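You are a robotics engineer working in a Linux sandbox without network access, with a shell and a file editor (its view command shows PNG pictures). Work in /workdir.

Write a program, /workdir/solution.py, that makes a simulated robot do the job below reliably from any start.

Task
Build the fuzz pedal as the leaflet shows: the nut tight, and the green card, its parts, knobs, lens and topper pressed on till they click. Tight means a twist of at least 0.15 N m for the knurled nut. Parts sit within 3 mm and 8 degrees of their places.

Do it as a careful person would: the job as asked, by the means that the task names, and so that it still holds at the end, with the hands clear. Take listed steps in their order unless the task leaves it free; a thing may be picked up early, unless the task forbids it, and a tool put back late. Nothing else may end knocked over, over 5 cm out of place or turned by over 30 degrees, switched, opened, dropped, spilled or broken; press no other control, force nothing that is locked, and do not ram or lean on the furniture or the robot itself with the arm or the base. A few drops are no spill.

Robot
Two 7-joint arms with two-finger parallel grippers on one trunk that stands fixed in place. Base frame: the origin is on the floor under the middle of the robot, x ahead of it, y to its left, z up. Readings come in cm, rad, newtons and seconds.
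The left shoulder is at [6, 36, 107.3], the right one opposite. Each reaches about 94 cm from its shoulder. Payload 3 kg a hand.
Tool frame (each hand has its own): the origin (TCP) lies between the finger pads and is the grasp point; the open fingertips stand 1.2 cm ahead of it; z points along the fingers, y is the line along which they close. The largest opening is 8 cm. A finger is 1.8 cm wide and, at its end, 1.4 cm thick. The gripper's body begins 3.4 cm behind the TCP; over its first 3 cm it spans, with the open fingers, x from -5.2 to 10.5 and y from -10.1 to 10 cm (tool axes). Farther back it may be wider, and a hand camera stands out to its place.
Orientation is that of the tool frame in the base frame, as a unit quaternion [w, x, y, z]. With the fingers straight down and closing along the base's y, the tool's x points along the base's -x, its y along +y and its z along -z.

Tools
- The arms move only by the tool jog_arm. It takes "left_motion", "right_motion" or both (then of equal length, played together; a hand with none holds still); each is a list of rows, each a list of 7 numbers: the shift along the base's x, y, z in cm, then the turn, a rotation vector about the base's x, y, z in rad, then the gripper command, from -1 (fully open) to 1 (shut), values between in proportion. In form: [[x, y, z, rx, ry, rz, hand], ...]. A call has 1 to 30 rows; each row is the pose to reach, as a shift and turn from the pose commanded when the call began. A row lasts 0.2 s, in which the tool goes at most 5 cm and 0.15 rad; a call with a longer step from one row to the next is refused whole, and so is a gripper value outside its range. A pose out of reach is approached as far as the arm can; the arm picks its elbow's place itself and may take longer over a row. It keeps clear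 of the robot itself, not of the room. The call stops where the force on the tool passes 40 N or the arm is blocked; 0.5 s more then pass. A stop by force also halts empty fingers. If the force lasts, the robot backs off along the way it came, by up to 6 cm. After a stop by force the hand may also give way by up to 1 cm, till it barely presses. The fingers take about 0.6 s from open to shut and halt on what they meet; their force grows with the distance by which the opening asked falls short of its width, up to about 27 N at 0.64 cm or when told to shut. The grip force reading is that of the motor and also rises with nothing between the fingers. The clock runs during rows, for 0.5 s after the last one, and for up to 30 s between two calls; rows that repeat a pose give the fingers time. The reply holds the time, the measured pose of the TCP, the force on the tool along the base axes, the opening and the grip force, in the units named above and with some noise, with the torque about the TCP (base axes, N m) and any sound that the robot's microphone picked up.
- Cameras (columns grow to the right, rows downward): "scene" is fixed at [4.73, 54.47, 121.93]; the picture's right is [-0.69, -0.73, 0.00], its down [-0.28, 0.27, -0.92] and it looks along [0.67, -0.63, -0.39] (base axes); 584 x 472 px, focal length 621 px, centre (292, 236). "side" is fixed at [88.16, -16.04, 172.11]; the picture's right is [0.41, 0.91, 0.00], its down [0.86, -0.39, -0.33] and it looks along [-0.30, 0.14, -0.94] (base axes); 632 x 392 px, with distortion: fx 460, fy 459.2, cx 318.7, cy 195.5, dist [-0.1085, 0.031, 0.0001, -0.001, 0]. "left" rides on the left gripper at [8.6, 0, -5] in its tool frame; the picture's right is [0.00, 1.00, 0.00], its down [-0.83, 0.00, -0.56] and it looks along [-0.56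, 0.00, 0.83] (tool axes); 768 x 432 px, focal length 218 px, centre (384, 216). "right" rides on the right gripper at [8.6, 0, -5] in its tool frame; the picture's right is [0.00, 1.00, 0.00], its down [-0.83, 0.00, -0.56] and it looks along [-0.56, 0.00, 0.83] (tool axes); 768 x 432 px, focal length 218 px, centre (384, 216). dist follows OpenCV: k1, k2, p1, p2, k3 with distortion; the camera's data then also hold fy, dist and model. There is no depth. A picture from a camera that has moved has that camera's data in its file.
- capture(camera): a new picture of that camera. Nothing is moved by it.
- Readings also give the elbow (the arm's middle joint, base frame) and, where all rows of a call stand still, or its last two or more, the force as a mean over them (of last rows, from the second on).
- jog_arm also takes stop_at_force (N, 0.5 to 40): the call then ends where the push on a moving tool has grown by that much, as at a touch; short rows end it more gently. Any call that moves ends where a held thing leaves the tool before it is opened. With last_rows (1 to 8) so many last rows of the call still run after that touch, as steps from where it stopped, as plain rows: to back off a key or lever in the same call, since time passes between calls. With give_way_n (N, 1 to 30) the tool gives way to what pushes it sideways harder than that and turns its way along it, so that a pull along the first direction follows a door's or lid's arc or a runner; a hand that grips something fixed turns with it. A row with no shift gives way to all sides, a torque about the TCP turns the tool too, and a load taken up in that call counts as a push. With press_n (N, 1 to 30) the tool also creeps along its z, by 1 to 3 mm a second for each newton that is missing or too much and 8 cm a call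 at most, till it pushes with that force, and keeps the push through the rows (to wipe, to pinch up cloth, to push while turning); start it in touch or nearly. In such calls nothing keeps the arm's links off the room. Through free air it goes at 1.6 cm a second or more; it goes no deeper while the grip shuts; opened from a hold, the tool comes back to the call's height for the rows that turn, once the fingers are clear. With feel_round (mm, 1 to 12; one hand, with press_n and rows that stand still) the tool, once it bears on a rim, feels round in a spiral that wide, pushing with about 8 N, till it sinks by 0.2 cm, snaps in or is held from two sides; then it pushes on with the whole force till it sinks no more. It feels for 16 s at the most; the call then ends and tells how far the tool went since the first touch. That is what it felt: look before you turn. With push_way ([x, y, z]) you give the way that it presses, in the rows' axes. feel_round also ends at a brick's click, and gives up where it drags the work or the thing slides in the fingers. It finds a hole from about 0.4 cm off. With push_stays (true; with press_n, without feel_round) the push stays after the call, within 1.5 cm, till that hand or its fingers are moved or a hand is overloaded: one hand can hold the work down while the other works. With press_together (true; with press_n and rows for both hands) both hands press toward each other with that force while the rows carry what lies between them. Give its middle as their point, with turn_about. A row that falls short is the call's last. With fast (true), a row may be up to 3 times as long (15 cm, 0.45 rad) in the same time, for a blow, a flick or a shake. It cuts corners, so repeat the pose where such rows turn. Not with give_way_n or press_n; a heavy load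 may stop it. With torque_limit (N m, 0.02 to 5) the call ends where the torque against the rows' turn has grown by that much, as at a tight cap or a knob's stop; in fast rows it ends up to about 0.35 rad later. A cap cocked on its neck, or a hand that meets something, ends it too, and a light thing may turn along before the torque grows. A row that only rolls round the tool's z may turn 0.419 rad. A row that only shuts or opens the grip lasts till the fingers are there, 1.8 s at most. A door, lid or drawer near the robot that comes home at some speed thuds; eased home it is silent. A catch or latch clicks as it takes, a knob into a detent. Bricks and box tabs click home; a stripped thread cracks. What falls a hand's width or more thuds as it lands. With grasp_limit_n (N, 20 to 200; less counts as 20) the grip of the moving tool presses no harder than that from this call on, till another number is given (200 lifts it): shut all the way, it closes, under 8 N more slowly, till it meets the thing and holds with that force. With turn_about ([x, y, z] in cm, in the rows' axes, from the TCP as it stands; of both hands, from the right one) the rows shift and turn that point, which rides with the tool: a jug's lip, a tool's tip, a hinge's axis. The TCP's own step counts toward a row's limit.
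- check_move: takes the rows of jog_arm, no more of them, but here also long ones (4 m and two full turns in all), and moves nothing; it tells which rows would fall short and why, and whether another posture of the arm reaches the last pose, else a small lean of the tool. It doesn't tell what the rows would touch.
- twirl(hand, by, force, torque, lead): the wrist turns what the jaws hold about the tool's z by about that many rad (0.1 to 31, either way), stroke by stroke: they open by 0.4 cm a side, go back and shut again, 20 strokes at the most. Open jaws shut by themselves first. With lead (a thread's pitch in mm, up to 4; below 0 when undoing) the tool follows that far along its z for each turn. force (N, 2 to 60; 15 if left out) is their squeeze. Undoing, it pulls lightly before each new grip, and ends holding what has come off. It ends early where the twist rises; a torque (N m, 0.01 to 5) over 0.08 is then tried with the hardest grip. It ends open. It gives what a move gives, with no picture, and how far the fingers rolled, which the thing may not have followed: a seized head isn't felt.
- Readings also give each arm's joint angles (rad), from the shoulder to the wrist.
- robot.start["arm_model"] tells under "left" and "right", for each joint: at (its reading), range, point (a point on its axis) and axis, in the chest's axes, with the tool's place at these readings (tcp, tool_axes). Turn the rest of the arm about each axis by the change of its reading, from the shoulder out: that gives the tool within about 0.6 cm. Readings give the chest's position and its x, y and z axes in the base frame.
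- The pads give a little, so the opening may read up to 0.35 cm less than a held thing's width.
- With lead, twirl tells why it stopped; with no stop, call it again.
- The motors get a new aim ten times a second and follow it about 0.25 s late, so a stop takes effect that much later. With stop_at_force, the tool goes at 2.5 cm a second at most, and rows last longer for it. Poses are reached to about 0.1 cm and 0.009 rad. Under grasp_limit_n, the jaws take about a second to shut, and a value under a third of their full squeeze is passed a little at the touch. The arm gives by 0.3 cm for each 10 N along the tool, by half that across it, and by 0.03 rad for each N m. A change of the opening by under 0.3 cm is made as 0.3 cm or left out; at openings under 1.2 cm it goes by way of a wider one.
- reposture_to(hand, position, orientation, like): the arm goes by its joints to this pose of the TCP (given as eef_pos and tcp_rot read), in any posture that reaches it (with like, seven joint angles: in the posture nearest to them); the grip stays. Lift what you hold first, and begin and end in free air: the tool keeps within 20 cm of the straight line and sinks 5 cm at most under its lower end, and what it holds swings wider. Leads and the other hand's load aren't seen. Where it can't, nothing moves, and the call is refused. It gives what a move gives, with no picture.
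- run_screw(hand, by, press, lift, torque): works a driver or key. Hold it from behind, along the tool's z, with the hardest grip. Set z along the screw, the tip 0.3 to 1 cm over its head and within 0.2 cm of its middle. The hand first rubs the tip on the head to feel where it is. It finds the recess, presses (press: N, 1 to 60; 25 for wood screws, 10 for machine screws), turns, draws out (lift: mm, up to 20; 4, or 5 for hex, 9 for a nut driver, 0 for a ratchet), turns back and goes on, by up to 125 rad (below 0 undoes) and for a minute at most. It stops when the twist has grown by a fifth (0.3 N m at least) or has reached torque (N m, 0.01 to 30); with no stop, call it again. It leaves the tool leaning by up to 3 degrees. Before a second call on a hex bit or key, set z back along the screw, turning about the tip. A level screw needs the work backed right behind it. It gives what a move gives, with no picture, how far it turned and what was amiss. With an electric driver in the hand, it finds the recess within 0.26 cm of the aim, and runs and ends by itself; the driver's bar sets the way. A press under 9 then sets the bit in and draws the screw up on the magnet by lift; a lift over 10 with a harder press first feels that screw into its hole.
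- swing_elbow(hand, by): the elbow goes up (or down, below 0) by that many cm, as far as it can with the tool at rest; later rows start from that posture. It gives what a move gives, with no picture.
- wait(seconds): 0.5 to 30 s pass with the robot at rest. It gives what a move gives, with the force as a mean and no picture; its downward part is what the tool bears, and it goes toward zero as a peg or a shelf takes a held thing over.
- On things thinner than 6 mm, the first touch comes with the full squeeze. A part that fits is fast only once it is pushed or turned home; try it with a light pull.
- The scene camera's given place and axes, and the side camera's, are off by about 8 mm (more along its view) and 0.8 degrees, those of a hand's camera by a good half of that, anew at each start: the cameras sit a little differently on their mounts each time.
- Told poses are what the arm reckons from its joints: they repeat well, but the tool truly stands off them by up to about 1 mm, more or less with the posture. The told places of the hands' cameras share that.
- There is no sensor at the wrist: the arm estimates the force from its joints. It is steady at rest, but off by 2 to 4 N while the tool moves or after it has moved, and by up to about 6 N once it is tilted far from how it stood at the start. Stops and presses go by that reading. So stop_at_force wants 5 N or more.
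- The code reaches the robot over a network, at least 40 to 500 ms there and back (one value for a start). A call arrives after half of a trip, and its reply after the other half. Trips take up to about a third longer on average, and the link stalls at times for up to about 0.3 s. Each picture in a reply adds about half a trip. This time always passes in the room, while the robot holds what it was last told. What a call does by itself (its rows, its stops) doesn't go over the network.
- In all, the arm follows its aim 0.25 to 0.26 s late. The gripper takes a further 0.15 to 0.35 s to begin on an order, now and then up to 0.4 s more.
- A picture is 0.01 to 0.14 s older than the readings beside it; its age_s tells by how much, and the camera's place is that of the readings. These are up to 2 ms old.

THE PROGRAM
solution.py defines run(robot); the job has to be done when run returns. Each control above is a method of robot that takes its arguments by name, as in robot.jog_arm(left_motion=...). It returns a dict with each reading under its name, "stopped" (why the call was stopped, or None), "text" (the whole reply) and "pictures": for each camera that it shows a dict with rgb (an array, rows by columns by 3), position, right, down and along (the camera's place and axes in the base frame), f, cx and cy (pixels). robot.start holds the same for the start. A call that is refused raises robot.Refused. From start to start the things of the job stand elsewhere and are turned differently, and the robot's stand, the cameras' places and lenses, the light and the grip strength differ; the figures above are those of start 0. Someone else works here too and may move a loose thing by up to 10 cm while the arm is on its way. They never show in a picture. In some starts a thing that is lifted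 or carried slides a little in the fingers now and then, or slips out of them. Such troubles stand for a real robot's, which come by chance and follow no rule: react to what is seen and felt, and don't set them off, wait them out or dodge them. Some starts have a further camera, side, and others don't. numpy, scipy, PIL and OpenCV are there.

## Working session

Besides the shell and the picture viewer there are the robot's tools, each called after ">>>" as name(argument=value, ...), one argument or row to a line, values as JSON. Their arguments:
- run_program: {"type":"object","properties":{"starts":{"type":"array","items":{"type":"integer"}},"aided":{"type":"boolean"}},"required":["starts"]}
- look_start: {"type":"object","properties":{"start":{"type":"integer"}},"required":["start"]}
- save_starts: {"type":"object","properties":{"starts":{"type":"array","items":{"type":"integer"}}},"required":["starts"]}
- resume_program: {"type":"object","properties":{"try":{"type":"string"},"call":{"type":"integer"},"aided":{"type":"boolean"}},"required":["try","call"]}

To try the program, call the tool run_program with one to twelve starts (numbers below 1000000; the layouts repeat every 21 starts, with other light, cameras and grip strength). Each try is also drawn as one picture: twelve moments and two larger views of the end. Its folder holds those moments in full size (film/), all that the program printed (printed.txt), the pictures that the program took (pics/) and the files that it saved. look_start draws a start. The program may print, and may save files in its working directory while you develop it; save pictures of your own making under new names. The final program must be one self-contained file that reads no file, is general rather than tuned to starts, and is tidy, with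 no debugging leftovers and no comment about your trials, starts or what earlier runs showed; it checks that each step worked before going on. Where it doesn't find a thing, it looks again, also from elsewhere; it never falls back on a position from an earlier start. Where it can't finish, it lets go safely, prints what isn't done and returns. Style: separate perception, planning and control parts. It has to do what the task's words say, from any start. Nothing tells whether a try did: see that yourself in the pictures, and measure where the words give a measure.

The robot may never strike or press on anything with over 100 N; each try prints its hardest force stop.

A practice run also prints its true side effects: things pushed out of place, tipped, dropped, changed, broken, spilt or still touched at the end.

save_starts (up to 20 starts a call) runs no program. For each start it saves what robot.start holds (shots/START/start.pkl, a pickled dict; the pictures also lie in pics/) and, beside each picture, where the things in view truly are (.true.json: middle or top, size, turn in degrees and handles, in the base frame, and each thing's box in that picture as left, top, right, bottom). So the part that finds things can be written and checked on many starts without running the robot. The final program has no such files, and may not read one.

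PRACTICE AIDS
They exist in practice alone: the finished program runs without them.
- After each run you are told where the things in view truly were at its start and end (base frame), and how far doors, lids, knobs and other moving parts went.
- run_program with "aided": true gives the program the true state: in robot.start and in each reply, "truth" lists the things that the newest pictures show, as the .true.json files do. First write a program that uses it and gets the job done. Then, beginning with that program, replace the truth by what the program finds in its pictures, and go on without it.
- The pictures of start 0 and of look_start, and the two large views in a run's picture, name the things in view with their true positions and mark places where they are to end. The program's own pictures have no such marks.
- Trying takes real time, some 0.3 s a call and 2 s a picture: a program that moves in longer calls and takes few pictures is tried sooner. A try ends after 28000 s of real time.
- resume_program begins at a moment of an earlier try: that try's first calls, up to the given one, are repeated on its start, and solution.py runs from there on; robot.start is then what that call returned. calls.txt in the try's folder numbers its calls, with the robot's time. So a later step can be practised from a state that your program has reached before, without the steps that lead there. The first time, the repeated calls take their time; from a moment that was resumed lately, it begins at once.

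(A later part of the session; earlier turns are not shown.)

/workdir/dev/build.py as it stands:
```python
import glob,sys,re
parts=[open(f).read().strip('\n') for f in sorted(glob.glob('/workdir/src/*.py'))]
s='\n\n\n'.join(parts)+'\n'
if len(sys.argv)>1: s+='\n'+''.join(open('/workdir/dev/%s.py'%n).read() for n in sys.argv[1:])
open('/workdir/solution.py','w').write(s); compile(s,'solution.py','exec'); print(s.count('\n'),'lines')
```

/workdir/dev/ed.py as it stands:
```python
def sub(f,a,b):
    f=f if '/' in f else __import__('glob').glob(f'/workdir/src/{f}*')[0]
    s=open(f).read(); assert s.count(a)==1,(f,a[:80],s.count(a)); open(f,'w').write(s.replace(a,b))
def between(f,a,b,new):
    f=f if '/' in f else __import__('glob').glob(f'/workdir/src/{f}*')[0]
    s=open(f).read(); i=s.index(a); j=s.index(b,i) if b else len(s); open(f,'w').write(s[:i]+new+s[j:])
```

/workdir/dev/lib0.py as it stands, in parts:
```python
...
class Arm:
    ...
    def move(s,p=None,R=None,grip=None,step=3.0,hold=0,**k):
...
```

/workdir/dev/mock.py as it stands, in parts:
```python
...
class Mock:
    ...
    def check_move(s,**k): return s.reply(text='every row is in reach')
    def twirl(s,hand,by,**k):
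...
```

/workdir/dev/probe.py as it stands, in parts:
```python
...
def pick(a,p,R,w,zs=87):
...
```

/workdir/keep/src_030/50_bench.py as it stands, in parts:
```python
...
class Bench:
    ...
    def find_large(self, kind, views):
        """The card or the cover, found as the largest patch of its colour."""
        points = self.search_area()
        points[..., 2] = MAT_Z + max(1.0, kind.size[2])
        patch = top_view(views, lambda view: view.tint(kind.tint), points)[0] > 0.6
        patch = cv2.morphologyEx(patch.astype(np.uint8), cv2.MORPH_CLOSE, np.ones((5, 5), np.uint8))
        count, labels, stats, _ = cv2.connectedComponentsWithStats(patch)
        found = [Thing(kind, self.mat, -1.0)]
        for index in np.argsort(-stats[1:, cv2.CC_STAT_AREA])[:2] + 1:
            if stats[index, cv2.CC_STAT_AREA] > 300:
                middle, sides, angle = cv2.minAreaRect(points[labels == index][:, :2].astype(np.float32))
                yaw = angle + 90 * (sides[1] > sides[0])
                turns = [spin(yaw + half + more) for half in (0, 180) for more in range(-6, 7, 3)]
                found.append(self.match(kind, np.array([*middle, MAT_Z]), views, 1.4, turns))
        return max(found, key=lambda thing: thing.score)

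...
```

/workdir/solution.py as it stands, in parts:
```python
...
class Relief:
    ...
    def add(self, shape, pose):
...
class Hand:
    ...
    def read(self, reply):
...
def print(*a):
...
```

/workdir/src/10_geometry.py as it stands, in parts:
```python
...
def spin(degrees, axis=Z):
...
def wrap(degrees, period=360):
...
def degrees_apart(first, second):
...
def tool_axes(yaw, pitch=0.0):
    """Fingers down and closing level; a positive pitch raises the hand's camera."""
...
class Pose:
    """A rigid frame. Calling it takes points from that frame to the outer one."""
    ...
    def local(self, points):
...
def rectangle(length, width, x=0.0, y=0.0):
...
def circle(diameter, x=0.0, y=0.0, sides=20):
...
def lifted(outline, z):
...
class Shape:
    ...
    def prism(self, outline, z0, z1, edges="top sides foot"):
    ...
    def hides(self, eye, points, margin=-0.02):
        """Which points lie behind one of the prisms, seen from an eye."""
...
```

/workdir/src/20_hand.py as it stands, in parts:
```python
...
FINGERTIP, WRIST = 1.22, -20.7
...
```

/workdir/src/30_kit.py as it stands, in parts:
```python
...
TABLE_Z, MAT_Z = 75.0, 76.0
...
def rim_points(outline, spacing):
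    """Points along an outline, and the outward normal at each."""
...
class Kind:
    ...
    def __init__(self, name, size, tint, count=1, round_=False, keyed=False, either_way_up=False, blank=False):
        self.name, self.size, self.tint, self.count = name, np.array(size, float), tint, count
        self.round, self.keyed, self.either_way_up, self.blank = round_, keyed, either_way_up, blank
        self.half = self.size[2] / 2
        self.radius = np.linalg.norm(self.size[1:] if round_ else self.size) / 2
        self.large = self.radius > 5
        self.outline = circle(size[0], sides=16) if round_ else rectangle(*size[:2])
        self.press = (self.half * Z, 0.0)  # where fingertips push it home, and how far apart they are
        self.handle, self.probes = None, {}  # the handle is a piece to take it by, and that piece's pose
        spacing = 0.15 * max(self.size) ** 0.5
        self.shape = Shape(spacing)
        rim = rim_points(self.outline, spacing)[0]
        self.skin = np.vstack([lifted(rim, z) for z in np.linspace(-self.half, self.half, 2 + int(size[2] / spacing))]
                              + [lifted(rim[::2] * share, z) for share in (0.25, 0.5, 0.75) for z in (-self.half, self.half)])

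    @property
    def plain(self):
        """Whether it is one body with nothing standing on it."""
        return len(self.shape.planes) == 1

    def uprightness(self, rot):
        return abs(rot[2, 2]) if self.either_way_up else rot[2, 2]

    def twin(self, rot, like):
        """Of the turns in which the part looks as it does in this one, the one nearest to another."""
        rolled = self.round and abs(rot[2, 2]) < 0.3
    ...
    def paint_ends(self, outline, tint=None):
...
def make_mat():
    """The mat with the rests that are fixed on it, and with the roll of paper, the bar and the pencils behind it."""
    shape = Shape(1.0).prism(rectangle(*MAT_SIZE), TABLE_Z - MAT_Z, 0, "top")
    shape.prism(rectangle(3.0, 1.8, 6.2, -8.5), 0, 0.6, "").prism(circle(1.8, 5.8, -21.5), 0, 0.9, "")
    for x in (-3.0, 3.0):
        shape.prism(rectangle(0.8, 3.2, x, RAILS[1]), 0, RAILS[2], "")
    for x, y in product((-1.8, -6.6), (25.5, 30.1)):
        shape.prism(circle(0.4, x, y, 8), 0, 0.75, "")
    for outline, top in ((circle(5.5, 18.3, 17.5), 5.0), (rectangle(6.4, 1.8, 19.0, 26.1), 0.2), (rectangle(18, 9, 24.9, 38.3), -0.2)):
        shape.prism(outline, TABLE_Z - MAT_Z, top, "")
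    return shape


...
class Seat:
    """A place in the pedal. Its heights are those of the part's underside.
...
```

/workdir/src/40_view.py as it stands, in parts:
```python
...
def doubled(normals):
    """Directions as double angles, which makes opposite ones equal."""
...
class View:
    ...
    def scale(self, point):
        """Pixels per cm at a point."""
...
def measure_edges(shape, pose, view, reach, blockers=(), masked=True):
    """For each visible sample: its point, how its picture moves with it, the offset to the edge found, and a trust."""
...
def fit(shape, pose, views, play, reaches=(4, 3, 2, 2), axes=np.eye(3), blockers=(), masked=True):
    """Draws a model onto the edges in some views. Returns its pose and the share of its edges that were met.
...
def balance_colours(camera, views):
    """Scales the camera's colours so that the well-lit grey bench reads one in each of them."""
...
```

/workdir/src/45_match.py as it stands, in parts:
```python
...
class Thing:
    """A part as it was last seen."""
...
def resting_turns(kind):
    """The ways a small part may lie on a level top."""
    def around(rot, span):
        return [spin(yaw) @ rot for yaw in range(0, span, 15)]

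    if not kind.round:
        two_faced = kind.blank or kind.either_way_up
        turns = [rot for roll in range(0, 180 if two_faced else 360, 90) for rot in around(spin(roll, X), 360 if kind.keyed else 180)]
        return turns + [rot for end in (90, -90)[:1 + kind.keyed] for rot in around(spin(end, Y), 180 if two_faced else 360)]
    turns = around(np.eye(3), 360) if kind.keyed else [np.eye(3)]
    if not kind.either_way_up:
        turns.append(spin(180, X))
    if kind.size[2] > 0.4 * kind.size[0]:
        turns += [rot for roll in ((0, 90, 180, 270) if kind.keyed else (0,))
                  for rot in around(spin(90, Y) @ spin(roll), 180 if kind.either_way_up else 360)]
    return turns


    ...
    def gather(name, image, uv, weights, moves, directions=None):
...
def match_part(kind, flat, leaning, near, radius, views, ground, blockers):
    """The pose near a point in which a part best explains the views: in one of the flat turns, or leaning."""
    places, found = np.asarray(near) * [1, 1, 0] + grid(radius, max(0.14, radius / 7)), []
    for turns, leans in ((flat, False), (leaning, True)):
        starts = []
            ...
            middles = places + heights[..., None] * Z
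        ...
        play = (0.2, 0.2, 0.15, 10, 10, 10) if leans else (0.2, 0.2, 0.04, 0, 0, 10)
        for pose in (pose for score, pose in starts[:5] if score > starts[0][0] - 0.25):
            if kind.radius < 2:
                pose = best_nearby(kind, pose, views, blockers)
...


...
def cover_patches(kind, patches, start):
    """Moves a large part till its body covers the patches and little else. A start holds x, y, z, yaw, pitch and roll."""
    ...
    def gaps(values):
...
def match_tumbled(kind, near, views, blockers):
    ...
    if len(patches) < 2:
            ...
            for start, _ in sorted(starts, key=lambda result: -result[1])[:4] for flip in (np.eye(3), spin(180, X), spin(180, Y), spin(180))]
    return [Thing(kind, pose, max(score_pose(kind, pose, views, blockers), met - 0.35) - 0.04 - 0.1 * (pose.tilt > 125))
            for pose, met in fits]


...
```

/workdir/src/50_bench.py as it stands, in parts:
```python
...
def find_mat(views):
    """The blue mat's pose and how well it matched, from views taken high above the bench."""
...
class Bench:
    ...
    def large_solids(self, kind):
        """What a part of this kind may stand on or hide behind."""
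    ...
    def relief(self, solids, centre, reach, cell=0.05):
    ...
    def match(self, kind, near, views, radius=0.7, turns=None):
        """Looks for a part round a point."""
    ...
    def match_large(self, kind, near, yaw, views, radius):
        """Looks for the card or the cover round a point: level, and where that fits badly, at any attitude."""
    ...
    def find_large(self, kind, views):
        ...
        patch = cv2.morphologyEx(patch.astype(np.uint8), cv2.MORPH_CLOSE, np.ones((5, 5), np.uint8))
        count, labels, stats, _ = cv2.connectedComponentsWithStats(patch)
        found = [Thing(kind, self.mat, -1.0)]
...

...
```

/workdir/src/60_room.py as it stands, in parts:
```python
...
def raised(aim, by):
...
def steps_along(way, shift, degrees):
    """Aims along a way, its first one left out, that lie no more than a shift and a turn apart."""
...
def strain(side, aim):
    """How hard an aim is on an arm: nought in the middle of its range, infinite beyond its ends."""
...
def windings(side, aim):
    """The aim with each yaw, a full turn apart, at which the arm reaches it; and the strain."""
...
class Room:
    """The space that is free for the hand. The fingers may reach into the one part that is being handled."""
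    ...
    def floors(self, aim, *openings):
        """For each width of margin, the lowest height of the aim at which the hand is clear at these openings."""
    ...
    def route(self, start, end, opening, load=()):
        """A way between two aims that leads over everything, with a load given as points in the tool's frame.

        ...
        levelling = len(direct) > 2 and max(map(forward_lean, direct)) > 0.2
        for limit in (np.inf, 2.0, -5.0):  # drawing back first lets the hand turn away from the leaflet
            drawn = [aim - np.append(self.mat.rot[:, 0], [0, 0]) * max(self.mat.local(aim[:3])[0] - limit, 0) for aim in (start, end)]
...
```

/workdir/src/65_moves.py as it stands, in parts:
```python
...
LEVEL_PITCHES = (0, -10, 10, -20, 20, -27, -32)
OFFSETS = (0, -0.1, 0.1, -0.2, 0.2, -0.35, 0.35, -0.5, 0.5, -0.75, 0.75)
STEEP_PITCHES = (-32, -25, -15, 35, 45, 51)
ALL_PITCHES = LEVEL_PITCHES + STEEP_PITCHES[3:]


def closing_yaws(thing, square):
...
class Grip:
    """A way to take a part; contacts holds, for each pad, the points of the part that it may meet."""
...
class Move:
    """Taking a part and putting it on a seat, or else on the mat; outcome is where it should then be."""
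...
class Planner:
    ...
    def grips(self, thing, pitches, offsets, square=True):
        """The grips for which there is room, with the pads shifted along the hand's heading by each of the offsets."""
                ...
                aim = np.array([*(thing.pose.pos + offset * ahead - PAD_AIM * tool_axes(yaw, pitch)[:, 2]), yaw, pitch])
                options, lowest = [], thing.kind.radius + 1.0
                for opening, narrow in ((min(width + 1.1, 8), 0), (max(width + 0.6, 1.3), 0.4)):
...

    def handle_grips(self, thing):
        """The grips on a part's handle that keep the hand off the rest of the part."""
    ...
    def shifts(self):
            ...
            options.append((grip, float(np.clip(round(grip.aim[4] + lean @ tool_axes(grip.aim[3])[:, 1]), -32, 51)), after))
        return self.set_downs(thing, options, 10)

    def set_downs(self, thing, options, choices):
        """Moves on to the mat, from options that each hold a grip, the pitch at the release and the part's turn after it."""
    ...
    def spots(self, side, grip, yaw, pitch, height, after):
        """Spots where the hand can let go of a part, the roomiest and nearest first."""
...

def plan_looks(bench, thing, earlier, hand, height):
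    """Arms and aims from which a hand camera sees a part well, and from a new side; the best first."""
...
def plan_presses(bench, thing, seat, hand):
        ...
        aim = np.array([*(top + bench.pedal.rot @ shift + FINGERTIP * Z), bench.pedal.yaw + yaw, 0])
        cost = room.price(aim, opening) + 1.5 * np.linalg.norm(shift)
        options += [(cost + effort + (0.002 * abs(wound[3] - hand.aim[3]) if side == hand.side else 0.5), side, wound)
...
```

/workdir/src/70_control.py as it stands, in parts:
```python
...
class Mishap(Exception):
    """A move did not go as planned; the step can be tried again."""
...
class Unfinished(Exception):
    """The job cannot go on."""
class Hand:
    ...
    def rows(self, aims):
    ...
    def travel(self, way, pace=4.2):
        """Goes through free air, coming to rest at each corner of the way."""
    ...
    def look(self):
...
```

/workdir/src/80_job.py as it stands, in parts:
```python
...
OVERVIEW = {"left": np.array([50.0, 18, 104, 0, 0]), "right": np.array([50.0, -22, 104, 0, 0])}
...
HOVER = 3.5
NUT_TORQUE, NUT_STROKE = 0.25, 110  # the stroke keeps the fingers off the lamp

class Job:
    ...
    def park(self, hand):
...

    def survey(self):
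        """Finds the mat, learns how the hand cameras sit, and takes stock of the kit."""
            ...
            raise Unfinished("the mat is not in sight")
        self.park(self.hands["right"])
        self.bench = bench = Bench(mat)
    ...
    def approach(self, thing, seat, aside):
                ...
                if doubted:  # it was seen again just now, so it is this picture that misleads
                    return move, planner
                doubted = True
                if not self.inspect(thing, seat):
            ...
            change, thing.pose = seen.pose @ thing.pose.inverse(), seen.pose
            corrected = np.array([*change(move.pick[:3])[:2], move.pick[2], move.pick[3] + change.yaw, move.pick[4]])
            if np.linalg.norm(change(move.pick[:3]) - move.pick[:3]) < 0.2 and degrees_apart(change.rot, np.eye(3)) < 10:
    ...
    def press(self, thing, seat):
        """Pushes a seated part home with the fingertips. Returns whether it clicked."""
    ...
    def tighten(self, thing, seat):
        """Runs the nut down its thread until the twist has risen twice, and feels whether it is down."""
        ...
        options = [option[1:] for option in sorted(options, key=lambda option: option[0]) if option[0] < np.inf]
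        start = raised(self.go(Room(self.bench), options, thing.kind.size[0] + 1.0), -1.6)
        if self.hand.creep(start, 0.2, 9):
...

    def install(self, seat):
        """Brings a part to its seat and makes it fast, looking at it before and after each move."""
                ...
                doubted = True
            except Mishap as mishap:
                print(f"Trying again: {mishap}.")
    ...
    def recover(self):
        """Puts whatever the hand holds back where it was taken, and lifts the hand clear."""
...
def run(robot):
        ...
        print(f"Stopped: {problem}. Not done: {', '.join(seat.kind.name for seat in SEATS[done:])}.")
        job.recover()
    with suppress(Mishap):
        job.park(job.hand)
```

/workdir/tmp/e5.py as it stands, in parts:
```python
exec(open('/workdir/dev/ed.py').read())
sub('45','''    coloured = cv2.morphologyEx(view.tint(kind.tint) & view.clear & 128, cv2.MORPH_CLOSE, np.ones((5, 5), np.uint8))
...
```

```bash
cd /workdir; cp -r src keep/src_038; f(){ awk "/===== $2 /,/===== $3 /" runs/038_start$1/trace.txt | grep -v "straighten\|  ->" | cut -c1-150; }; f 125 8 9 | tail -n +8; f 128 2 3; f 128 16 17; grep -h NOT runs/03[78]_start*/trace.txt | cut -c1-120
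```

```text
[357]  see chip (-5.91,-13.33,0.41) yaw-119 t0 s0.61 v1  TRUE d[-0.0, -0.1, -0.0] y-119 t0
[362]  FIT r c1.5 d0.45 p0.0 w1.98 (-5.25,-13.69,1.52)y-29p0 > (-1.00,2.29,4.02)y90p0  TRUE d[-0.0, -0.0, -0.0] y-119 t0
[368]   load w1.91  TRUE d[0.0, -0.1, 0.2] y0 t3
[370]     jog 7 (-0.96,2.26,4.10) F [-0.0, 1.0, 1.0] w1.91  touch   
[370]   let go (-0.95,1.50,2.58)
[385]  see chip (-0.86,1.82,3.11) yaw-1 t0 s0.35 v3  TRUE d[-0.0, -0.3, -0.2] y0 t27
[389]  FIT l c1.2 d0.45 p0.0 w1.98 (-0.88,2.58,4.22)y-91p0 > (-1.00,2.29,4.02)y-90p0  TRUE d[-0.0, -0.3, -0.2] y0 t27
[394]   load w1.91  TRUE d[0.0, -0.4, -0.1] y3 t28
[396]     jog 7 (-1.02,2.32,4.23) F [0.0, -0.0, -1.0] w1.91  touch   
[397]     jog feel (-1.03,2.69,3.96) F [-1.0, -2.0, 7.0] w1.88  None [' [-0.02, 0.4, -0.27]']  
[397]   let go (-1.02,1.91,2.46)
[410]  see chip (-1.08,1.87,3.11) yaw0 t0 s0.23 v3  TRUE d[0.0, -0.3, -0.2] y2 t31
[418]  MAT l c3.4 d0.53 p1.6 w1.98 (-0.93,2.04,4.06)y-100p0 > (-4.79,-8.30,1.35)y-68p0  TRUE d[0.0, 0.2, -0.2] y2 t31
[423]   let go (-4.50,-8.98,0.23)
[433]  see chip (-4.40,-9.08,0.42) yaw33 t0 s0.51 v2  TRUE d[-0.0, 0.0, -0.0] y31 t0
[439]  FIT r c1.8 d0.45 p0.0 w1.98 (-4.81,-8.43,1.53)y122p0 > (-1.00,2.29,4.02)y90p0  TRUE d[-0.0, -0.0, -0.0] y31 t0
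[444]   load w1.88  TRUE d[-0.0, 0.0, 0.0] y0 t0
[446]     jog 7 (-0.97,2.25,3.98) F [-0.0, 0.0, 2.0] w1.88  touch   
[446]   let go (-0.96,1.50,2.46)
[456]  see chip (-0.97,1.52,2.85) yaw-1 t0 s0.53 v2  TRUE d[-0.0, -0.0, 0.0] y-1 t0
[463]   push 20 proud 0.05 snap
[463] ===== 9 cover cpu91 r [0.3, 0.8, 0.2, 1.6, -0.2, 0.8, -1.0]
[95] ===== 2 spacer cpu63 l [0.8, 0.6, -0.2, 1.8, -0.2, 0.6, 1.3]
[98]  see spacer (-6.65,32.40,0.97) yaw5 t0 s0.70 v1  TRUE d[-0.0, 0.1, -0.1] y118 t0
[102]   hover doubt  TRUE d[-3.3, 1.7, -1.1] y76 t0
[108]  NOT spacer (-6.65,32.40,0.97) yaw5 t0 s-0.28 v2  TRUE d[-3.3, 1.7, -1.1] y76 t0
[108] Trying again: the spacer is no longer there.
[118]  NOT spacer (-6.65,32.40,0.97) yaw5 t0 s-0.25 v2  TRUE d[-3.3, 1.7, -1.1] y76 t0
[121]  see spacer (-1.41,26.77,0.51) yaw-63 t90 s0.58 v1  TRUE d[0.0, 0.0, -0.0] y128 t90
[126]  MAT l c0.9 d0.80 p0.0 w1.90 (-1.22,26.92,1.32)y39p0 > (-4.30,-8.98,1.33)y8p0  TRUE d[0.0, -0.0, -0.0] y128 t90
[131]   let go (-4.54,-8.99,-0.43)
[137]  see spacer (-4.55,-8.98,0.50) yaw99 t90 s0.58 v1  TRUE d[-0.0, 0.1, -0.0] y98 t90
[142]  MAT r c2.5 d0.36 p0.0 w1.00 (-4.40,-9.64,1.60)y98p-32 > (-4.62,-12.49,1.68)y97p51  TRUE d[-0.1, 0.2, 0.0] y98 t90
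[147]   let go (-4.47,-13.53,0.21)
[153]  see spacer (-4.46,-13.53,0.95) yaw-83 t180 s0.96 v1  TRUE d[-0.1, 0.1, -0.1] y75 t0
[157]  FIT r c0.5 d0.81 p0.0 w1.00 (-4.46,-13.53,1.40)y-15p0 > (-5.60,-2.00,1.70)y-15p0  TRUE d[-0.1, 0.1, -0.1] y75 t0
[162]   load w0.94  TRUE d[-0.1, 0.1, 0.0] y75 t0
[164]     jog 7 (-5.57,-1.99,2.01) F [-1.0, 0.0, -1.0] w0.94  touch   
[164]   let go (-5.57,-1.99,0.61)
[179]  see spacer (-5.63,-1.95,1.24) yaw-81 t180 s0.54 v3  TRUE d[-0.0, 0.0, -0.0] y75 t0
[179] ===== 3 spacer cpu77 l [0.8, 0.4, -0.0, 2.2, 0.5, 0.4, -1.2]
[715] ===== 16 lens cpu123 r [0.6, 0.4, 0.1, 2.2, -0.1, 0.6, 0.7]
[719]  see lens (11.63,-10.04,-0.36) yaw14 t90 s0.64 v1  TRUE d[0.0, 0.0, -0.0] y-2 t90
[725]  MAT r c1.3 d0.53 p0.0 w1.30 (11.67,-10.06,0.55)y-2p-20 > (4.59,-13.49,1.57)y-2p-20  TRUE d[0.0, 0.0, -0.0] y-2 t90
[730]   let go (4.55,-13.51,0.12)
[736]  see lens (4.54,-13.47,0.65) yaw2 t90 s0.64 v1  TRUE d[0.0, 0.0, -0.0] y-1 t90
[741]  MAT r c2.0 d0.56 p0.0 w1.30 (4.02,-13.46,1.51)y-0p-15 > (-1.18,-11.00,1.57)y-60p51  TRUE d[0.0, 0.0, -0.0] y-1 t90
[747]   let go (-1.41,-10.55,0.26)
[757]  see lens (-1.27,-10.71,0.54) yaw-163 t180 s0.94 v2  TRUE d[-0.1, 0.1, -0.0] y19 t180
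[764]  MAT r c1.7 d0.53 p0.0 w1.28 (-1.42,-11.28,1.58)y75p-25 > (0.28,-17.16,1.58)y75p51  TRUE d[-0.1, 0.1, -0.0] y19 t180
[769]   let go (0.12,-18.02,0.18)
[778]  see lens (0.27,-17.65,0.64) yaw166 t90 s0.57 v2  TRUE d[-0.1, 0.0, -0.0] y75 t90
[785]  MAT r c2.0 d0.48 p0.0 w1.29 (0.08,-18.15,1.51)y76p-15 > (0.20,-17.44,1.57)y76p51  TRUE d[-0.0, 0.0, -0.0] y75 t90
[790]   let go (0.08,-18.03,0.29)
[796]  see lens (0.14,-17.82,0.52) yaw133 t0 s0.69 v1  TRUE d[-0.1, 0.1, -0.0] y133 t0
[801]  FIT r c0.2 d0.83 p0.0 w1.28 (0.15,-17.82,1.32)y30p0 > (-1.00,-0.00,5.42)y30p0  TRUE d[-0.1, 0.1, -0.0] y133 t0
[806]   load w1.2  TRUE d[-0.1, 0.0, 0.2] y133 t1
[808]     jog 7 (-0.92,0.07,5.29) F [-2.0, -2.0, 1.0] w1.2  touch   
[808]   let go (-0.93,0.07,3.97)
[817]  see lens (-0.95,0.04,4.61) yaw133 t0 s0.52 v2  TRUE d[-0.1, 0.0, 0.1] y132 t0
[821]   push 20 proud 0.07 snap
[821] The pedal is built.
[822] END cpu132 t1678 mem348
[165]  NOT battery (-5.23,39.72,-0.14) yaw103 t0 s-0.28 v2  TRUE d[8.1, 3.0, 0.0] y104 t0
[737]  NOT knob (-6.33,-31.33,0.71) yaw-31 t0 s-0.37 v2  TRUE d[8.9, 4.0, -0.0] y-38 t0
[120]  NOT spacer (7.06,30.94,5.68) yaw3 t0 s-0.21 v2  TRUE d[0.9, 3.4, -6.2] y-149 t90
[405]  NOT chip (-2.87,-25.27,6.76) yaw135 t0 s-0.18 v2  TRUE d[-0.9, -1.3, -6.4] y-45 t180
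[432]  NOT chip (-6.03,-14.99,0.99) yaw-45 t90 s0.05 v3  TRUE d[1.2, -1.0, -0.6] y-43 t0
[773]  NOT lens (-1.02,0.07,4.89) yaw2 t0 s0.09 v3  TRUE d[-0.9, -0.2, -0.3] y174 t90
[112]  NOT spacer (-2.97,29.81,1.01) yaw-1 t0 s-0.28 v2  TRUE d[-2.8, 5.7, -1.1] y-63 t0
[593]  NOT knob (6.00,-26.82,0.74) yaw-87 t0 s-0.39 v2  TRUE d[4.3, -2.1, -0.0] y37 t0
[659]  NOT knob (9.62,-29.54,0.76) yaw-177 t0 s-0.26 v2  TRUE d[-2.3, 2.0, -0.1] y-176 t0
[108]  NOT spacer (-6.65,32.40,0.97) yaw5 t0 s-0.28 v2  TRUE d[-3.3, 1.7, -1.1] y76 t0
[118]  NOT spacer (-6.65,32.40,0.97) yaw5 t0 s-0.25 v2  TRUE d[-3.3, 1.7, -1.1] y76 t0
```

```bash
cd /workdir && python3 dev/build.py && python3 -m pyflakes solution.py 2>&1 | head -3; python3 - <<'E'
import ast,re,collections
s=open('/workdir/solution.py').read(); t=ast.parse(s)
words=collections.Counter(re.findall(r'[A-Za-z_]\w*',s))
defs=set()
for n in ast.walk(t):
    if isinstance(n,(ast.FunctionDef,ast.ClassDef)): defs.add(n.name)
    if isinstance(n,ast.Attribute) and isinstance(n.ctx,ast.Store): defs.add(n.attr)
    if isinstance(n,ast.Name) and isinstance(n.ctx,ast.Store) and n.id.isupper(): defs.add(n.id)
    if isinstance(n,ast.alias): defs.add(n.asname or n.name)
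print('once',[d for d in defs if words[d]<2])
loads={n.attr for n in ast.walk(t) if isinstance(n,ast.Attribute) and isinstance(n.ctx,ast.Load)}
print('attr never read',{n.attr for n in ast.walk(t) if isinstance(n,ast.Attribute) and isinstance(n.ctx,ast.Store)}-loads)
for f in ast.walk(t):
    if isinstance(f,ast.FunctionDef):
        st={n.id for n in ast.walk(f) if isinstance(n,ast.Name) and isinstance(n.ctx,ast.Store)}|{a.arg for a in f.args.args}
        ld={n.id for n in ast.walk(f) if isinstance(n,ast.Name) and isinstance(n.ctx,ast.Load)}
        if st-ld-{'_','self'}: print(f.name,st-ld-{'_','self'})
L=s.split('\n'); print([sum(len(l)>w for l in L) for w in (120,125,130,135)])
E
grep -n '.\{121,\}' src/*.py | cut -c5-
```

```text
2160 lines
python3.13: No module named pyflakes
once ['__call__', '__matmul__']
attr never read set()
find_large {'count'}
[47, 25, 12, 3]
30_kit.py:46:                              + [lifted(rim[::2] * share, z) for share in (0.25, 0.5, 0.75) for z in (-self.half, self.half)])
30_kit.py:90:        return self.paint_ends(share * (self.outline[1::2] if self.round else rim_points(self.outline, self.size[1])[0]))
30_kit.py:188:    for outline, top in ((circle(5.5, 18.3, 17.5), 5.0), (rectangle(6.4, 1.8, 19.0, 26.1), 0.2), (rectangle(18, 9, 24.9, 38.3), -0.2)):
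30_kit.py:235:         + [Seat("cover", (0, 0), 2.7, PLATE_Z, slack=0.2), Seat("washer", SWITCH, 6.0, COVER_Z, slack=0.6, release=4.3),
35_relief.py:18:                cv2.fillConvexPoly(inside, cv2.convexHull(np.round((cells - low)[:, ::-1] * 16).astype(np.int32)), 1, shift=4)
40_view.py:183:            measure_edges(shape(view) if callable(shape) else shape, pose, view, reach, blockers, masked) for view in views))
40_view.py:241:                    row[:, 6 + 3 * i:9 + 3 * i] = np.column_stack([pull[:, :2], np.cross(points - pose.pos, pull)[:, 2]])
45_match.py:24:        turns = [rot for roll in range(0, 180 if two_faced else 360, 90) for rot in around(spin(roll, X), 360 if kind.keyed else 180)]
45_match.py:25:        return turns + [rot for end in (90, -90)[:1 + kind.keyed] for rot in around(spin(end, Y), 180 if two_faced else 360)]
45_match.py:76:            hidden |= np.concatenate([kind.shape.hides(pose.local(view.eye.pos), pose.local(row)) for pose, row in zip(own, points)])
45_match.py:115:        gather("edges", view.soft_edges if soft else view.edges, uv, weights * np.where(outline, 1, inner), moves, doubled(n))
45_match.py:157:            pose, _ = fit(kind.shape, pose, views, play, (2, 2) if kind.radius < 2 else (5, 4, 3, 2, 2), blockers=blockers)
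45_match.py:175:    pieces = [piece for piece, spot in zip(pieces, spots) if np.ptp(spot, axis=0).max() > 4 and (np.abs(spot.mean(0)) < [8, 13]).all()]
45_match.py:184:    """Moves a large part till its body covers the patches and little else. A start holds x, y, z, yaw, pitch and roll."""
45_match.py:200:        return np.column_stack([(gaps(values + step) - gaps(values - step)) / (2 * step.max()) for step in np.diag(steps)])
45_match.py:215:    starts = [fit(body, cover_patches(kind, patches, np.array([*middle, yaw, 0, roll])), views, play, (12, 9, 6, 4, 3, 2), blockers=blockers)
45_match.py:218:            for start, _ in sorted(starts, key=lambda result: -result[1])[:4] for flip in (np.eye(3), spin(180, X), spin(180, Y), spin(180))]
50_bench.py:103:            scores = sum(edge_scores(shape, pose, shifts, view, view.soft_edges) * view.scale(pose.pos) for view in views)
50_bench.py:125:        return match_part(kind, flat, leaning, near, radius, views, self.relief(solids, near, kind.radius + radius + 1), solids)
50_bench.py:129:        found = [self.match(kind, near, views, radius, [spin(yaw + half + more) for half in (0, 180) for more in range(-12, 13, 3)])]
50_bench.py:174:                found.append(self.match_large(kind, np.array([*middle, MAT_Z]), angle + 90 * (sides[1] > sides[0]), views, 1.4))
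50_bench.py:178:        """Every likely part of these kinds in the views, the likeliest first; far takes in the desk beside the leaflet."""
50_bench.py:213:            taken = [t.pose.pos for t in [*self.loose, *self.phantoms, *rejected]] + [self.pedal(t.pose.pos) for t in self.fitted]
60_room.py:49:    aims = [np.array([*aim[:3], wrap(aim[3]) + more, aim[4]]) for more in (-360, 0, 360) if abs(wrap(aim[3]) + more) < 230]
60_room.py:100:        return next((price for price, floor in zip(self.PRICES, self.floors(aim, *openings)) if floor < aim[2] + 1e-3), np.inf)
60_room.py:112:            drawn = [aim - np.append(self.mat.rot[:, 0], [0, 0]) * max(self.mat.local(aim[:3])[0] - limit, 0) for aim in (start, end)]
65_moves.py:17:    return [(wrap(yaw), min(90 - abs(angle_between(tool_axes(yaw)[:, 1], normal) - 90) for normal in normals)) for yaw in yaws]
65_moves.py:24:        self.thing, self.aim, self.width, self.opening, self.contacts, self.price = thing, aim, width, opening, contacts, price
65_moves.py:34:        return Grip(self.thing, raised(self.aim, by), self.width, self.opening, self.contacts, self.price) if by > 0 else self
65_moves.py:94:                            options.append(Grip(thing, raised(aim, lift), width, opening, contacts, price + narrow + missed / 20))
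65_moves.py:111:        return [(side, wound, cost + change) for side, change in self.changes.items() for wound, cost in windings(side, aim)]
65_moves.py:138:                    yield Move(cost + price + effort + more + 0.002 * abs(end[3] - pick[3]), side, final, pick, end, outcome, self.seat)
65_moves.py:155:        for grip in self.handle_grips(thing) if thing.kind.handle else self.grips(thing, ALL_PITCHES, OFFSETS, square=False):
65_moves.py:157:            options.append((grip, float(np.clip(round(grip.aim[4] + lean @ tool_axes(grip.aim[3])[:, 1]), -32, 51)), after))
65_moves.py:161:        """Moves on to the mat, from options that each hold a grip, the pitch at the release and the part's turn after it."""
65_moves.py:172:                ranked += [(grip.cost + 3 * drop + 2 * unsteady + effort, side, pick, grip, pitch, after, height + drop, resting)
65_moves.py:178:            for more, spot, put in islice(self.spots(side, grip, pick[3], pitch, height, after), max(2, choices // len(tried))):
65_moves.py:198:        options = [(cost + 0.002 * abs(by), spot, by) for cost, spot in zip(costs[spare > 0.3], spots[spare > 0.3]) for by in turns]
65_moves.py:233:            hidden = any(shape.hides(pose.local(eye), pose.local([target + 0.5 * Z]))[0] for shape, pose in bench.large_solids(kind))
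65_moves.py:236:            options += [(cost + effort + (0.002 * abs(wound[3] - hand.aim[3]) if side == hand.side else 0.7), side, wound)
70_control.py:65:        return "fall short" not in self.robot.check_move(**self.rows(steps_along([self.aim, *way], 100, 45)[:30]))["text"]
70_control.py:117:        reply = self.read(self.robot.twirl(hand=self.side, by=float(np.radians(degrees)), force=25, torque=torque, lead=1.0))
80_job.py:23:            hand.travel(Room(self.bench).route(hand.aim, goal, hand.opening) if self.bench and hand.aim[2] < 100 else [goal])
80_job.py:198:            if np.linalg.norm(change(move.pick[:3]) - move.pick[:3]) < 0.2 and degrees_apart(change.rot, np.eye(3)) < 10:
80_job.py:249:            hand.travel(room.route(hand.aim, aim, grip.width, grip.held(np.vstack([thing.kind.skin, *thing.kind.shape.corners]))), 3.0)
80_job.py:310:        middle, sweep = self.bench.pedal([*seat.place, seat.home + 0.15 + FINGERTIP]), np.array([0, 0, 0, NUT_STROKE, 0])
80_job.py:341:                if self.tighten(thing, seat) if threaded else seat.home is None or thing.clicked or self.press(thing, seat):
```

```bash
cd /workdir && cat > tmp/e.py <<'E'
exec(open('/workdir/dev/ed.py').read())
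between('30','''        self.skin = np.vstack(''','''
    @property
    def plain''','''        walls = [lifted(rim, z) for z in np.linspace(-self.half, self.half, 2 + int(size[2] / spacing))]
        ends = [lifted(rim[::2] * share, z) for share in (0.25, 0.5, 0.75) for z in (-self.half, self.half)]
        self.skin = np.vstack(walls + ends)
''')
sub('30','''        return self.paint_ends(share * (self.outline[1::2] if self.round else rim_points(self.outline, self.size[1])[0]))
''','''        ring = self.outline[1::2] if self.round else rim_points(self.outline, self.size[1])[0]
        return self.paint_ends(share * ring)
''')
between('30','''    for outline, top in ((circle(5.5''','''    return shape''','''    shape.prism(circle(5.5, 18.3, 17.5), TABLE_Z - MAT_Z, 5.0, "")
    shape.prism(rectangle(6.4, 1.8, 19.0, 26.1), TABLE_Z - MAT_Z, 0.2, "")
    shape.prism(rectangle(18, 9, 24.9, 38.3), TABLE_Z - MAT_Z, -0.2, "")
''')
sub('30','''slack=0.2), Seat("washer"''','''slack=0.2),
            Seat("washer"''')
sub('35','''                cv2.fillConvexPoly(inside, cv2.convexHull(np.round((cells - low)[:, ::-1] * 16).astype(np.int32)), 1, shift=4)
''','''                hull = cv2.convexHull(np.round((cells - low)[:, ::-1] * 16).astype(np.int32))
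                cv2.fillConvexPoly(inside, hull, 1, shift=4)
''')
sub('40','''            measure_edges(shape(view) if callable(shape) else shape, pose, view, reach, blockers, masked) for view in views))
''','''            measure_edges(shape(view) if callable(shape) else shape, pose, view, reach, blockers, masked)
            for view in views))
''')
sub('40','''                    row[:, 6 + 3 * i:9 + 3 * i] = np.column_stack([pull[:, :2], np.cross(points - pose.pos, pull)[:, 2]])
''','''                    turning = np.cross(points - pose.pos, pull)[:, 2]
                    row[:, 6 + 3 * i:9 + 3 * i] = np.column_stack([pull[:, :2], turning])
''')
between('45','''        two_faced = ''','''    turns = around(np.eye(3), 360)''','''        rolls = 180 if kind.blank or kind.either_way_up else 360
        lying = [rot for roll in range(0, rolls, 90) for rot in around(spin(roll, X), 360 if kind.keyed else 180)]
        return lying + [rot for end in (90, -90)[:1 + kind.keyed] for rot in around(spin(end, Y), rolls)]
''')
sub('45','''            hidden |= np.concatenate([kind.shape.hides(pose.local(view.eye.pos), pose.local(row)) for pose, row in zip(own, points)])
''','''            hidden |= np.concatenate([kind.shape.hides(pose.local(view.eye.pos), pose.local(row))
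                                      for pose, row in zip(own, points)])
''')
sub('45','''        gather("edges", view.soft_edges if soft else view.edges, uv, weights * np.where(outline, 1, inner), moves, doubled(n))
''','''        field = view.soft_edges if soft else view.edges
        gather("edges", field, uv, weights * np.where(outline, 1, inner), moves, doubled(n))
''')
sub('45','''        for pose in (pose for score, pose in starts[:5] if score > starts[0][0] - 0.25):
''','''        reaches = (2, 2) if kind.radius < 2 else (5, 4, 3, 2, 2)
        for pose in (pose for score, pose in starts[:5] if score > starts[0][0] - 0.25):
''')
sub('45','''play, (2, 2) if kind.radius < 2 else (5, 4, 3, 2, 2), blockers''','''play, reaches, blockers''')
sub('45','''zip(pieces, spots) if np.ptp''','''zip(pieces, spots)
              if np.ptp''')
sub('45','''"""Moves a large part till its body covers the patches and little else. A start holds x, y, z, yaw, pitch and roll."""''','''"""Moves a large part till it covers the patches and little else. A start holds x, y, z, yaw, pitch and roll."""''')
sub('45','''        return np.column_stack([(gaps(values + step) - gaps(values - step)) / (2 * step.max()) for step in np.diag(steps)])
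''','''        return np.column_stack([(gaps(values + step) - gaps(values - step)) / (2 * step.max())
                                for step in np.diag(steps)])
''')
between('45','''    starts = [fit(body, cover_patches''','''    return [Thing(kind, pose, max(score_pose''','''    starts = [cover_patches(kind, patches, np.array([*middle, yaw, 0, roll])) for roll in range(0, 180, 15)]
    bodies = [fit(body, start, views, play, (12, 9, 6, 4, 3, 2), blockers=blockers) for start in starts]
    fits = [fit(kind.shape, pose @ Pose(rot=flip), views, play, (5, 3, 2, 2), blockers=blockers)
            for pose, _ in sorted(bodies, key=lambda result: -result[1])[:4]
            for flip in (np.eye(3), spin(180, X), spin(180, Y), spin(180))]
''')
sub('50','''view.scale(pose.pos) for view in views)''','''view.scale(pose.pos)
                         for view in views)''')
sub('50','''        return match_part(kind, flat, leaning, near, radius, views, self.relief(solids, near, kind.radius + radius + 1), solids)
''','''        ground = self.relief(solids, near, kind.radius + radius + 1)
        return match_part(kind, flat, leaning, near, radius, views, ground, solids)
''')
sub('50','''        found = [self.match(kind, near, views, radius, [spin(yaw + half + more) for half in (0, 180) for more in range(-12, 13, 3)])]
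''','''        turns = [spin(yaw + half + more) for half in (0, 180) for more in range(-12, 13, 3)]
        found = [self.match(kind, near, views, radius, turns)]
''')
sub('50','''                found.append(self.match_large(kind, np.array([*middle, MAT_Z]), angle + 90 * (sides[1] > sides[0]), views, 1.4))
''','''                yaw = angle + 90 * (sides[1] > sides[0])
                found.append(self.match_large(kind, np.array([*middle, MAT_Z]), yaw, views, 1.4))
''')
sub('50','count, labels, stats, _','_, labels, stats, _')
sub('50','''"""Every likely part of these kinds in the views, the likeliest first; far takes in the desk beside the leaflet."""''','''"""Every likely part of these kinds in the views, the likeliest first; far adds the desk beside the leaflet."""''')
sub('50','''            taken = [t.pose.pos for t in [*self.loose, *self.phantoms, *rejected]] + [self.pedal(t.pose.pos) for t in self.fitted]
''','''            taken = [t.pose.pos for t in [*self.loose, *self.phantoms, *rejected]]
            taken += [self.pedal(t.pose.pos) for t in self.fitted]
''')
sub('60','''    aims = [np.array([*aim[:3], wrap(aim[3]) + more, aim[4]]) for more in (-360, 0, 360) if abs(wrap(aim[3]) + more) < 230]
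''','''    aims = [np.array([*aim[:3], yaw, aim[4]]) for yaw in wrap(aim[3]) + np.array([-360, 0, 360]) if abs(yaw) < 230]
''')
sub('60','''        return next((price for price, floor in zip(self.PRICES, self.floors(aim, *openings)) if floor < aim[2] + 1e-3), np.inf)
''','''        floors = self.floors(aim, *openings)
        return next((price for price, floor in zip(self.PRICES, floors) if floor < aim[2] + 1e-3), np.inf)
''')
sub('60','''            drawn = [aim - np.append(self.mat.rot[:, 0], [0, 0]) * max(self.mat.local(aim[:3])[0] - limit, 0) for aim in (start, end)]
''','''            drawn = [aim - forward * max(self.mat.local(aim[:3])[0] - limit, 0) for aim in (start, end)]
''')
sub('60','''        for limit in (np.inf''','''        forward = np.append(self.mat.rot[:, 0], [0, 0])
        for limit in (np.inf''')
sub('65','''normal in normals)) for yaw in yaws]''','''normal in normals))
            for yaw in yaws]''')
sub('65','''        self.thing, self.aim, self.width, self.opening, self.contacts, self.price = thing, aim, width, opening, contacts, price
''','''        self.thing, self.aim, self.contacts, self.price = thing, aim, contacts, price
        self.width, self.opening = width, opening
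''')
sub('65','''        return Grip(self.thing, raised(self.aim, by), self.width, self.opening, self.contacts, self.price) if by > 0 else self
''','''        if by <= 0:
            return self
        return Grip(self.thing, raised(self.aim, by), self.width, self.opening, self.contacts, self.price)
''')
between('65','''                options, lowest = [], thing.kind.radius''','''    def handle_grips''','''                grip = self.best_grip(thing, aim, width, contacts, missed / 20)
                if grip and grip.cost < np.inf:
                    yield grip

    def best_grip(self, thing, aim, width, contacts, extra):
        """The best grip straight above an aim: deep ones cost least, but may need tight margins or a narrow opening."""
        options, lowest = [], thing.kind.radius + 1.0
        for opening, narrow in ((min(width + 1.1, 8), 0), (max(width + 0.6, 1.3), 0.4)):
            for floor, price in zip(self.room.floors(aim, width, opening), Room.PRICES):
                if (lift := max(0, floor - aim[2])) < lowest - 0.04:
                    options.append(Grip(thing, raised(aim, lift), width, opening, contacts, price + narrow + extra))
                    lowest = lift
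            if lowest == 0 or options and options[0].cost < 0.8:
                break
        return min(options, key=lambda grip: grip.cost, default=None)

''')
sub('65','''self.changes.items() for wound, cost in windings(side, aim)]''','''self.changes.items()
                for wound, cost in windings(side, aim)]''')
sub('65','''                    yield Move(cost + price + effort + more + 0.002 * abs(end[3] - pick[3]), side, final, pick, end, outcome, self.seat)
''','''                    total = cost + price + effort + more + 0.002 * abs(end[3] - pick[3])
                    yield Move(total, side, final, pick, end, outcome, self.seat)
''')
between('65','''        for grip in self.handle_grips(thing) if''','''        return self.set_downs(thing, options, 10)''','''        grips = self.handle_grips(thing) if thing.kind.handle else self.grips(thing, ALL_PITCHES, OFFSETS, square=False)
        for grip in grips:
            yaw, pitch = grip.aim[3:]
            grip.cost += 0.02 * abs(pitch)
            levelling = round(pitch + lean @ tool_axes(yaw)[:, 1])
            options.append((grip, float(np.clip(levelling, min(ALL_PITCHES), max(ALL_PITCHES))), after))
''')
sub('65','''"""Moves on to the mat, from options that each hold a grip, the pitch at the release and the part's turn after it."""''','''"""Moves on to the mat. Each option holds a grip, the pitch at the release and the part's turn after it."""''')
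sub('65','''                ranked += [(grip.cost + 3 * drop + 2 * unsteady + effort, side, pick, grip, pitch, after, height + drop, resting)
''','''                cost = grip.cost + 3 * drop + 2 * unsteady
                ranked += [(cost + effort, side, pick, grip, pitch, after, height + drop, resting)
''')
sub('65','''            for more, spot, put in islice(self.spots(side, grip, pick[3], pitch, height, after), max(2, choices // len(tried))):
''','''            spots = self.spots(side, grip, pick[3], pitch, height, after)
            for more, spot, put in islice(spots, max(2, choices // len(tried))):
''')
sub('65','''        options = [(cost + 0.002 * abs(by), spot, by) for cost, spot in zip(costs[spare > 0.3], spots[spare > 0.3]) for by in turns]
''','''        options = [(costs[i] + 0.002 * abs(by), spots[i], by) for i in np.flatnonzero(spare > 0.3) for by in turns]
''')
sub('65','''[0] for shape, pose in bench.large_solids(kind))''','''[0]
                         for shape, pose in bench.large_solids(kind))''')
sub('65','''            options += [(cost + effort + (0.002 * abs(wound[3] - hand.aim[3]) if side == hand.side else 0.7), side, wound)
                        for side in SHOULDERS for wound, effort in windings(side, aim)]
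    return room, [option[1:] for option in sorted(options, key=lambda option: option[0])]
''','''            options.append((cost, aim))
    return room, ranked_arms(options, hand, 0.7)
''')
between('65','''        cost = room.price(aim, opening) + 1.5''',None,'''        options.append((room.price(aim, opening) + 1.5 * np.linalg.norm(shift), aim))
    return ranked_arms(options, hand, 0.5)


def plan_twirls(bench, seat, hand):
    """Arms and aims from which the fingers can give a nut a stroke, and stay just above the washer."""
    middle, options = bench.pedal([*seat.place, seat.home + 0.15 + FINGERTIP]), []
    for side, yaw in product(SHOULDERS, (NUT_STROKE / 2, NUT_STROKE / 2 + 180)):
        for aim, cost in windings(side, np.array([*middle, bench.pedal.yaw + yaw, 0])):
            options.append((cost + strain(side, aim - [0, 0, 0, NUT_STROKE, 0]) + 0.5 * (side != hand.side), side, aim))
    return [option[1:] for option in sorted(options, key=lambda option: option[0]) if option[0] < np.inf]
''')
sub('65','''def plan_looks(''','''def ranked_arms(options, hand, change):
    """Arms and aims, the best first, from aims with their costs; change is the cost of taking the other arm."""
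    ranked = [(cost + effort + (0.002 * abs(wound[3] - hand.aim[3]) if side == hand.side else change), side, wound)
              for cost, aim in options if cost < np.inf for side in SHOULDERS for wound, effort in windings(side, aim)]
    return [option[1:] for option in sorted(ranked, key=lambda option: option[0])]


def plan_looks(''')
sub('65','''ALL_PITCHES = LEVEL_PITCHES + STEEP_PITCHES[3:]
''','''ALL_PITCHES = LEVEL_PITCHES + STEEP_PITCHES[3:]
NUT_STROKE = 110  # a longer one would bring the fingers against the lamp
''')
sub('80','''NUT_TORQUE, NUT_STROKE = 0.25, 110  # the stroke keeps the fingers off the lamp''','''NUT_TORQUE = 0.25''')
between('80','''        middle, sweep = self.bench.pedal''','''        start = raised(self.go''','''        options = [(side, raised(aim, 1.6)) for side, aim in plan_twirls(self.bench, seat, self.hand)]
''')
sub('70','''        return "fall short" not in self.robot.check_move(**self.rows(steps_along([self.aim, *way], 100, 45)[:30]))["text"]
''','''        rows = self.rows(steps_along([self.aim, *way], 100, 45)[:30])
        return "fall short" not in self.robot.check_move(**rows)["text"]
''')
sub('70','''        reply = self.read(self.robot.twirl(hand=self.side, by=float(np.radians(degrees)), force=25, torque=torque, lead=1.0))
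''','''        by = float(np.radians(degrees))
        reply = self.read(self.robot.twirl(hand=self.side, by=by, force=25, torque=torque, lead=1.0))
''')
sub('80','''            hand.travel(Room(self.bench).route(hand.aim, goal, hand.opening) if self.bench and hand.aim[2] < 100 else [goal])
''','''            low = self.bench and hand.aim[2] < 100
            hand.travel(Room(self.bench).route(hand.aim, goal, hand.opening) if low else [goal])
''')
between('80','''            corrected = np.array([*change(move''','''                return move, planner
        raise Mishap(f"the pictures''','''            shift = change(move.pick[:3]) - move.pick[:3]
            if np.linalg.norm(shift) < 0.2 and degrees_apart(change.rot, np.eye(3)) < 10:
                move.pick = move.pick + [*shift[:2], 0, change.yaw, 0]
''')
sub('80','''        try:
            hand.travel(room.route(hand.aim, aim, grip.width, grip.held(np.vstack([thing.kind.skin, *thing.kind.shape.corners]))), 3.0)
''','''        load = grip.held(np.vstack([thing.kind.skin, *thing.kind.shape.corners]))
        try:
            hand.travel(room.route(hand.aim, aim, grip.width, load), 3.0)
''')
sub('80','''                if self.tighten(thing, seat) if threaded else seat.home is None or thing.clicked or self.press(thing, seat):
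''','''                if self.make_fast(thing, seat):
''')
sub('80','''    def install(self''','''    def make_fast(self, thing, seat):
        """Tightens a seated part or presses it home, if it needs that. Returns whether it is fast."""
        if seat.kind.name == "nut":
            return self.tighten(thing, seat)
        return seat.home is None or thing.clicked or self.press(thing, seat)

    def install(self''')
between('80','''    def survey(self):''','''        self.park(self.hands["right"])''','''    def overview(self):
        """The mat's pose, and for each arm the pictures from high above the bench in which it was found."""
        for shift in ([0, 0, 0, 0, 0], [10, 0, 5, 0, 0], [-8, 0, 8, 0, 0]):
            for side, hand in self.hands.items():
                hand.travel([OVERVIEW[side] + shift])
            views = {side: [hand.look()] for side, hand in self.hands.items()}
            for side, hand in self.hands.items():
                balance_colours(hand.camera, views[side])
            mat, score = find_mat(views["left"] + views["right"])
            if score >= 0.1:
                return mat, views
        raise Unfinished("the mat is not in sight")

    def survey(self):
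        """Finds the mat, learns how the hand cameras sit, and takes stock of the kit."""
        mat, views = self.overview()
''')
sub('80','''        job.recover()
    with suppress(Mishap):
        job.park(job.hand)''','''        with suppress(Mishap, robot.Refused):
            job.recover()
    with suppress(Mishap, robot.Refused):
        job.park(job.hand)''')
sub('80','''            except Mishap as mishap:''','''            except (Mishap, self.hand.robot.Refused) as mishap:''')
E
python3 tmp/e.py; grep -n '.\{121,\}' src/*.py | cut -c5-; python3 dev/build.py; export OMP_NUM_THREADS=1 OPENBLAS_NUM_THREADS=1; (timeout 500 python3 dev/t_all.py 0 > tmp/r3.txt 2>&1 &); timeout 400 python3 dev/mock.py 42 2>&1 | cut -c1-150| uniq -c | tail -8
```

```text
2223 lines
      1 The pedal is built.
```

```bash
cd /workdir && sleep 100; cat tmp/r3.txt | tr '\n' ' '; cp -r src keep/src_039; cp solution.py keep/solution_039.py; grep -c "truth\|pickle\|open(" solution.py; pgrep -af t_all
```

```text
0: 2: 4: 6: 8: 10: chip[ 11.  -17.1   0.1]t102 mmF c4.7 12: 14: 16: 0
2342 timeout 500 python3 dev/t_all.py 0
```

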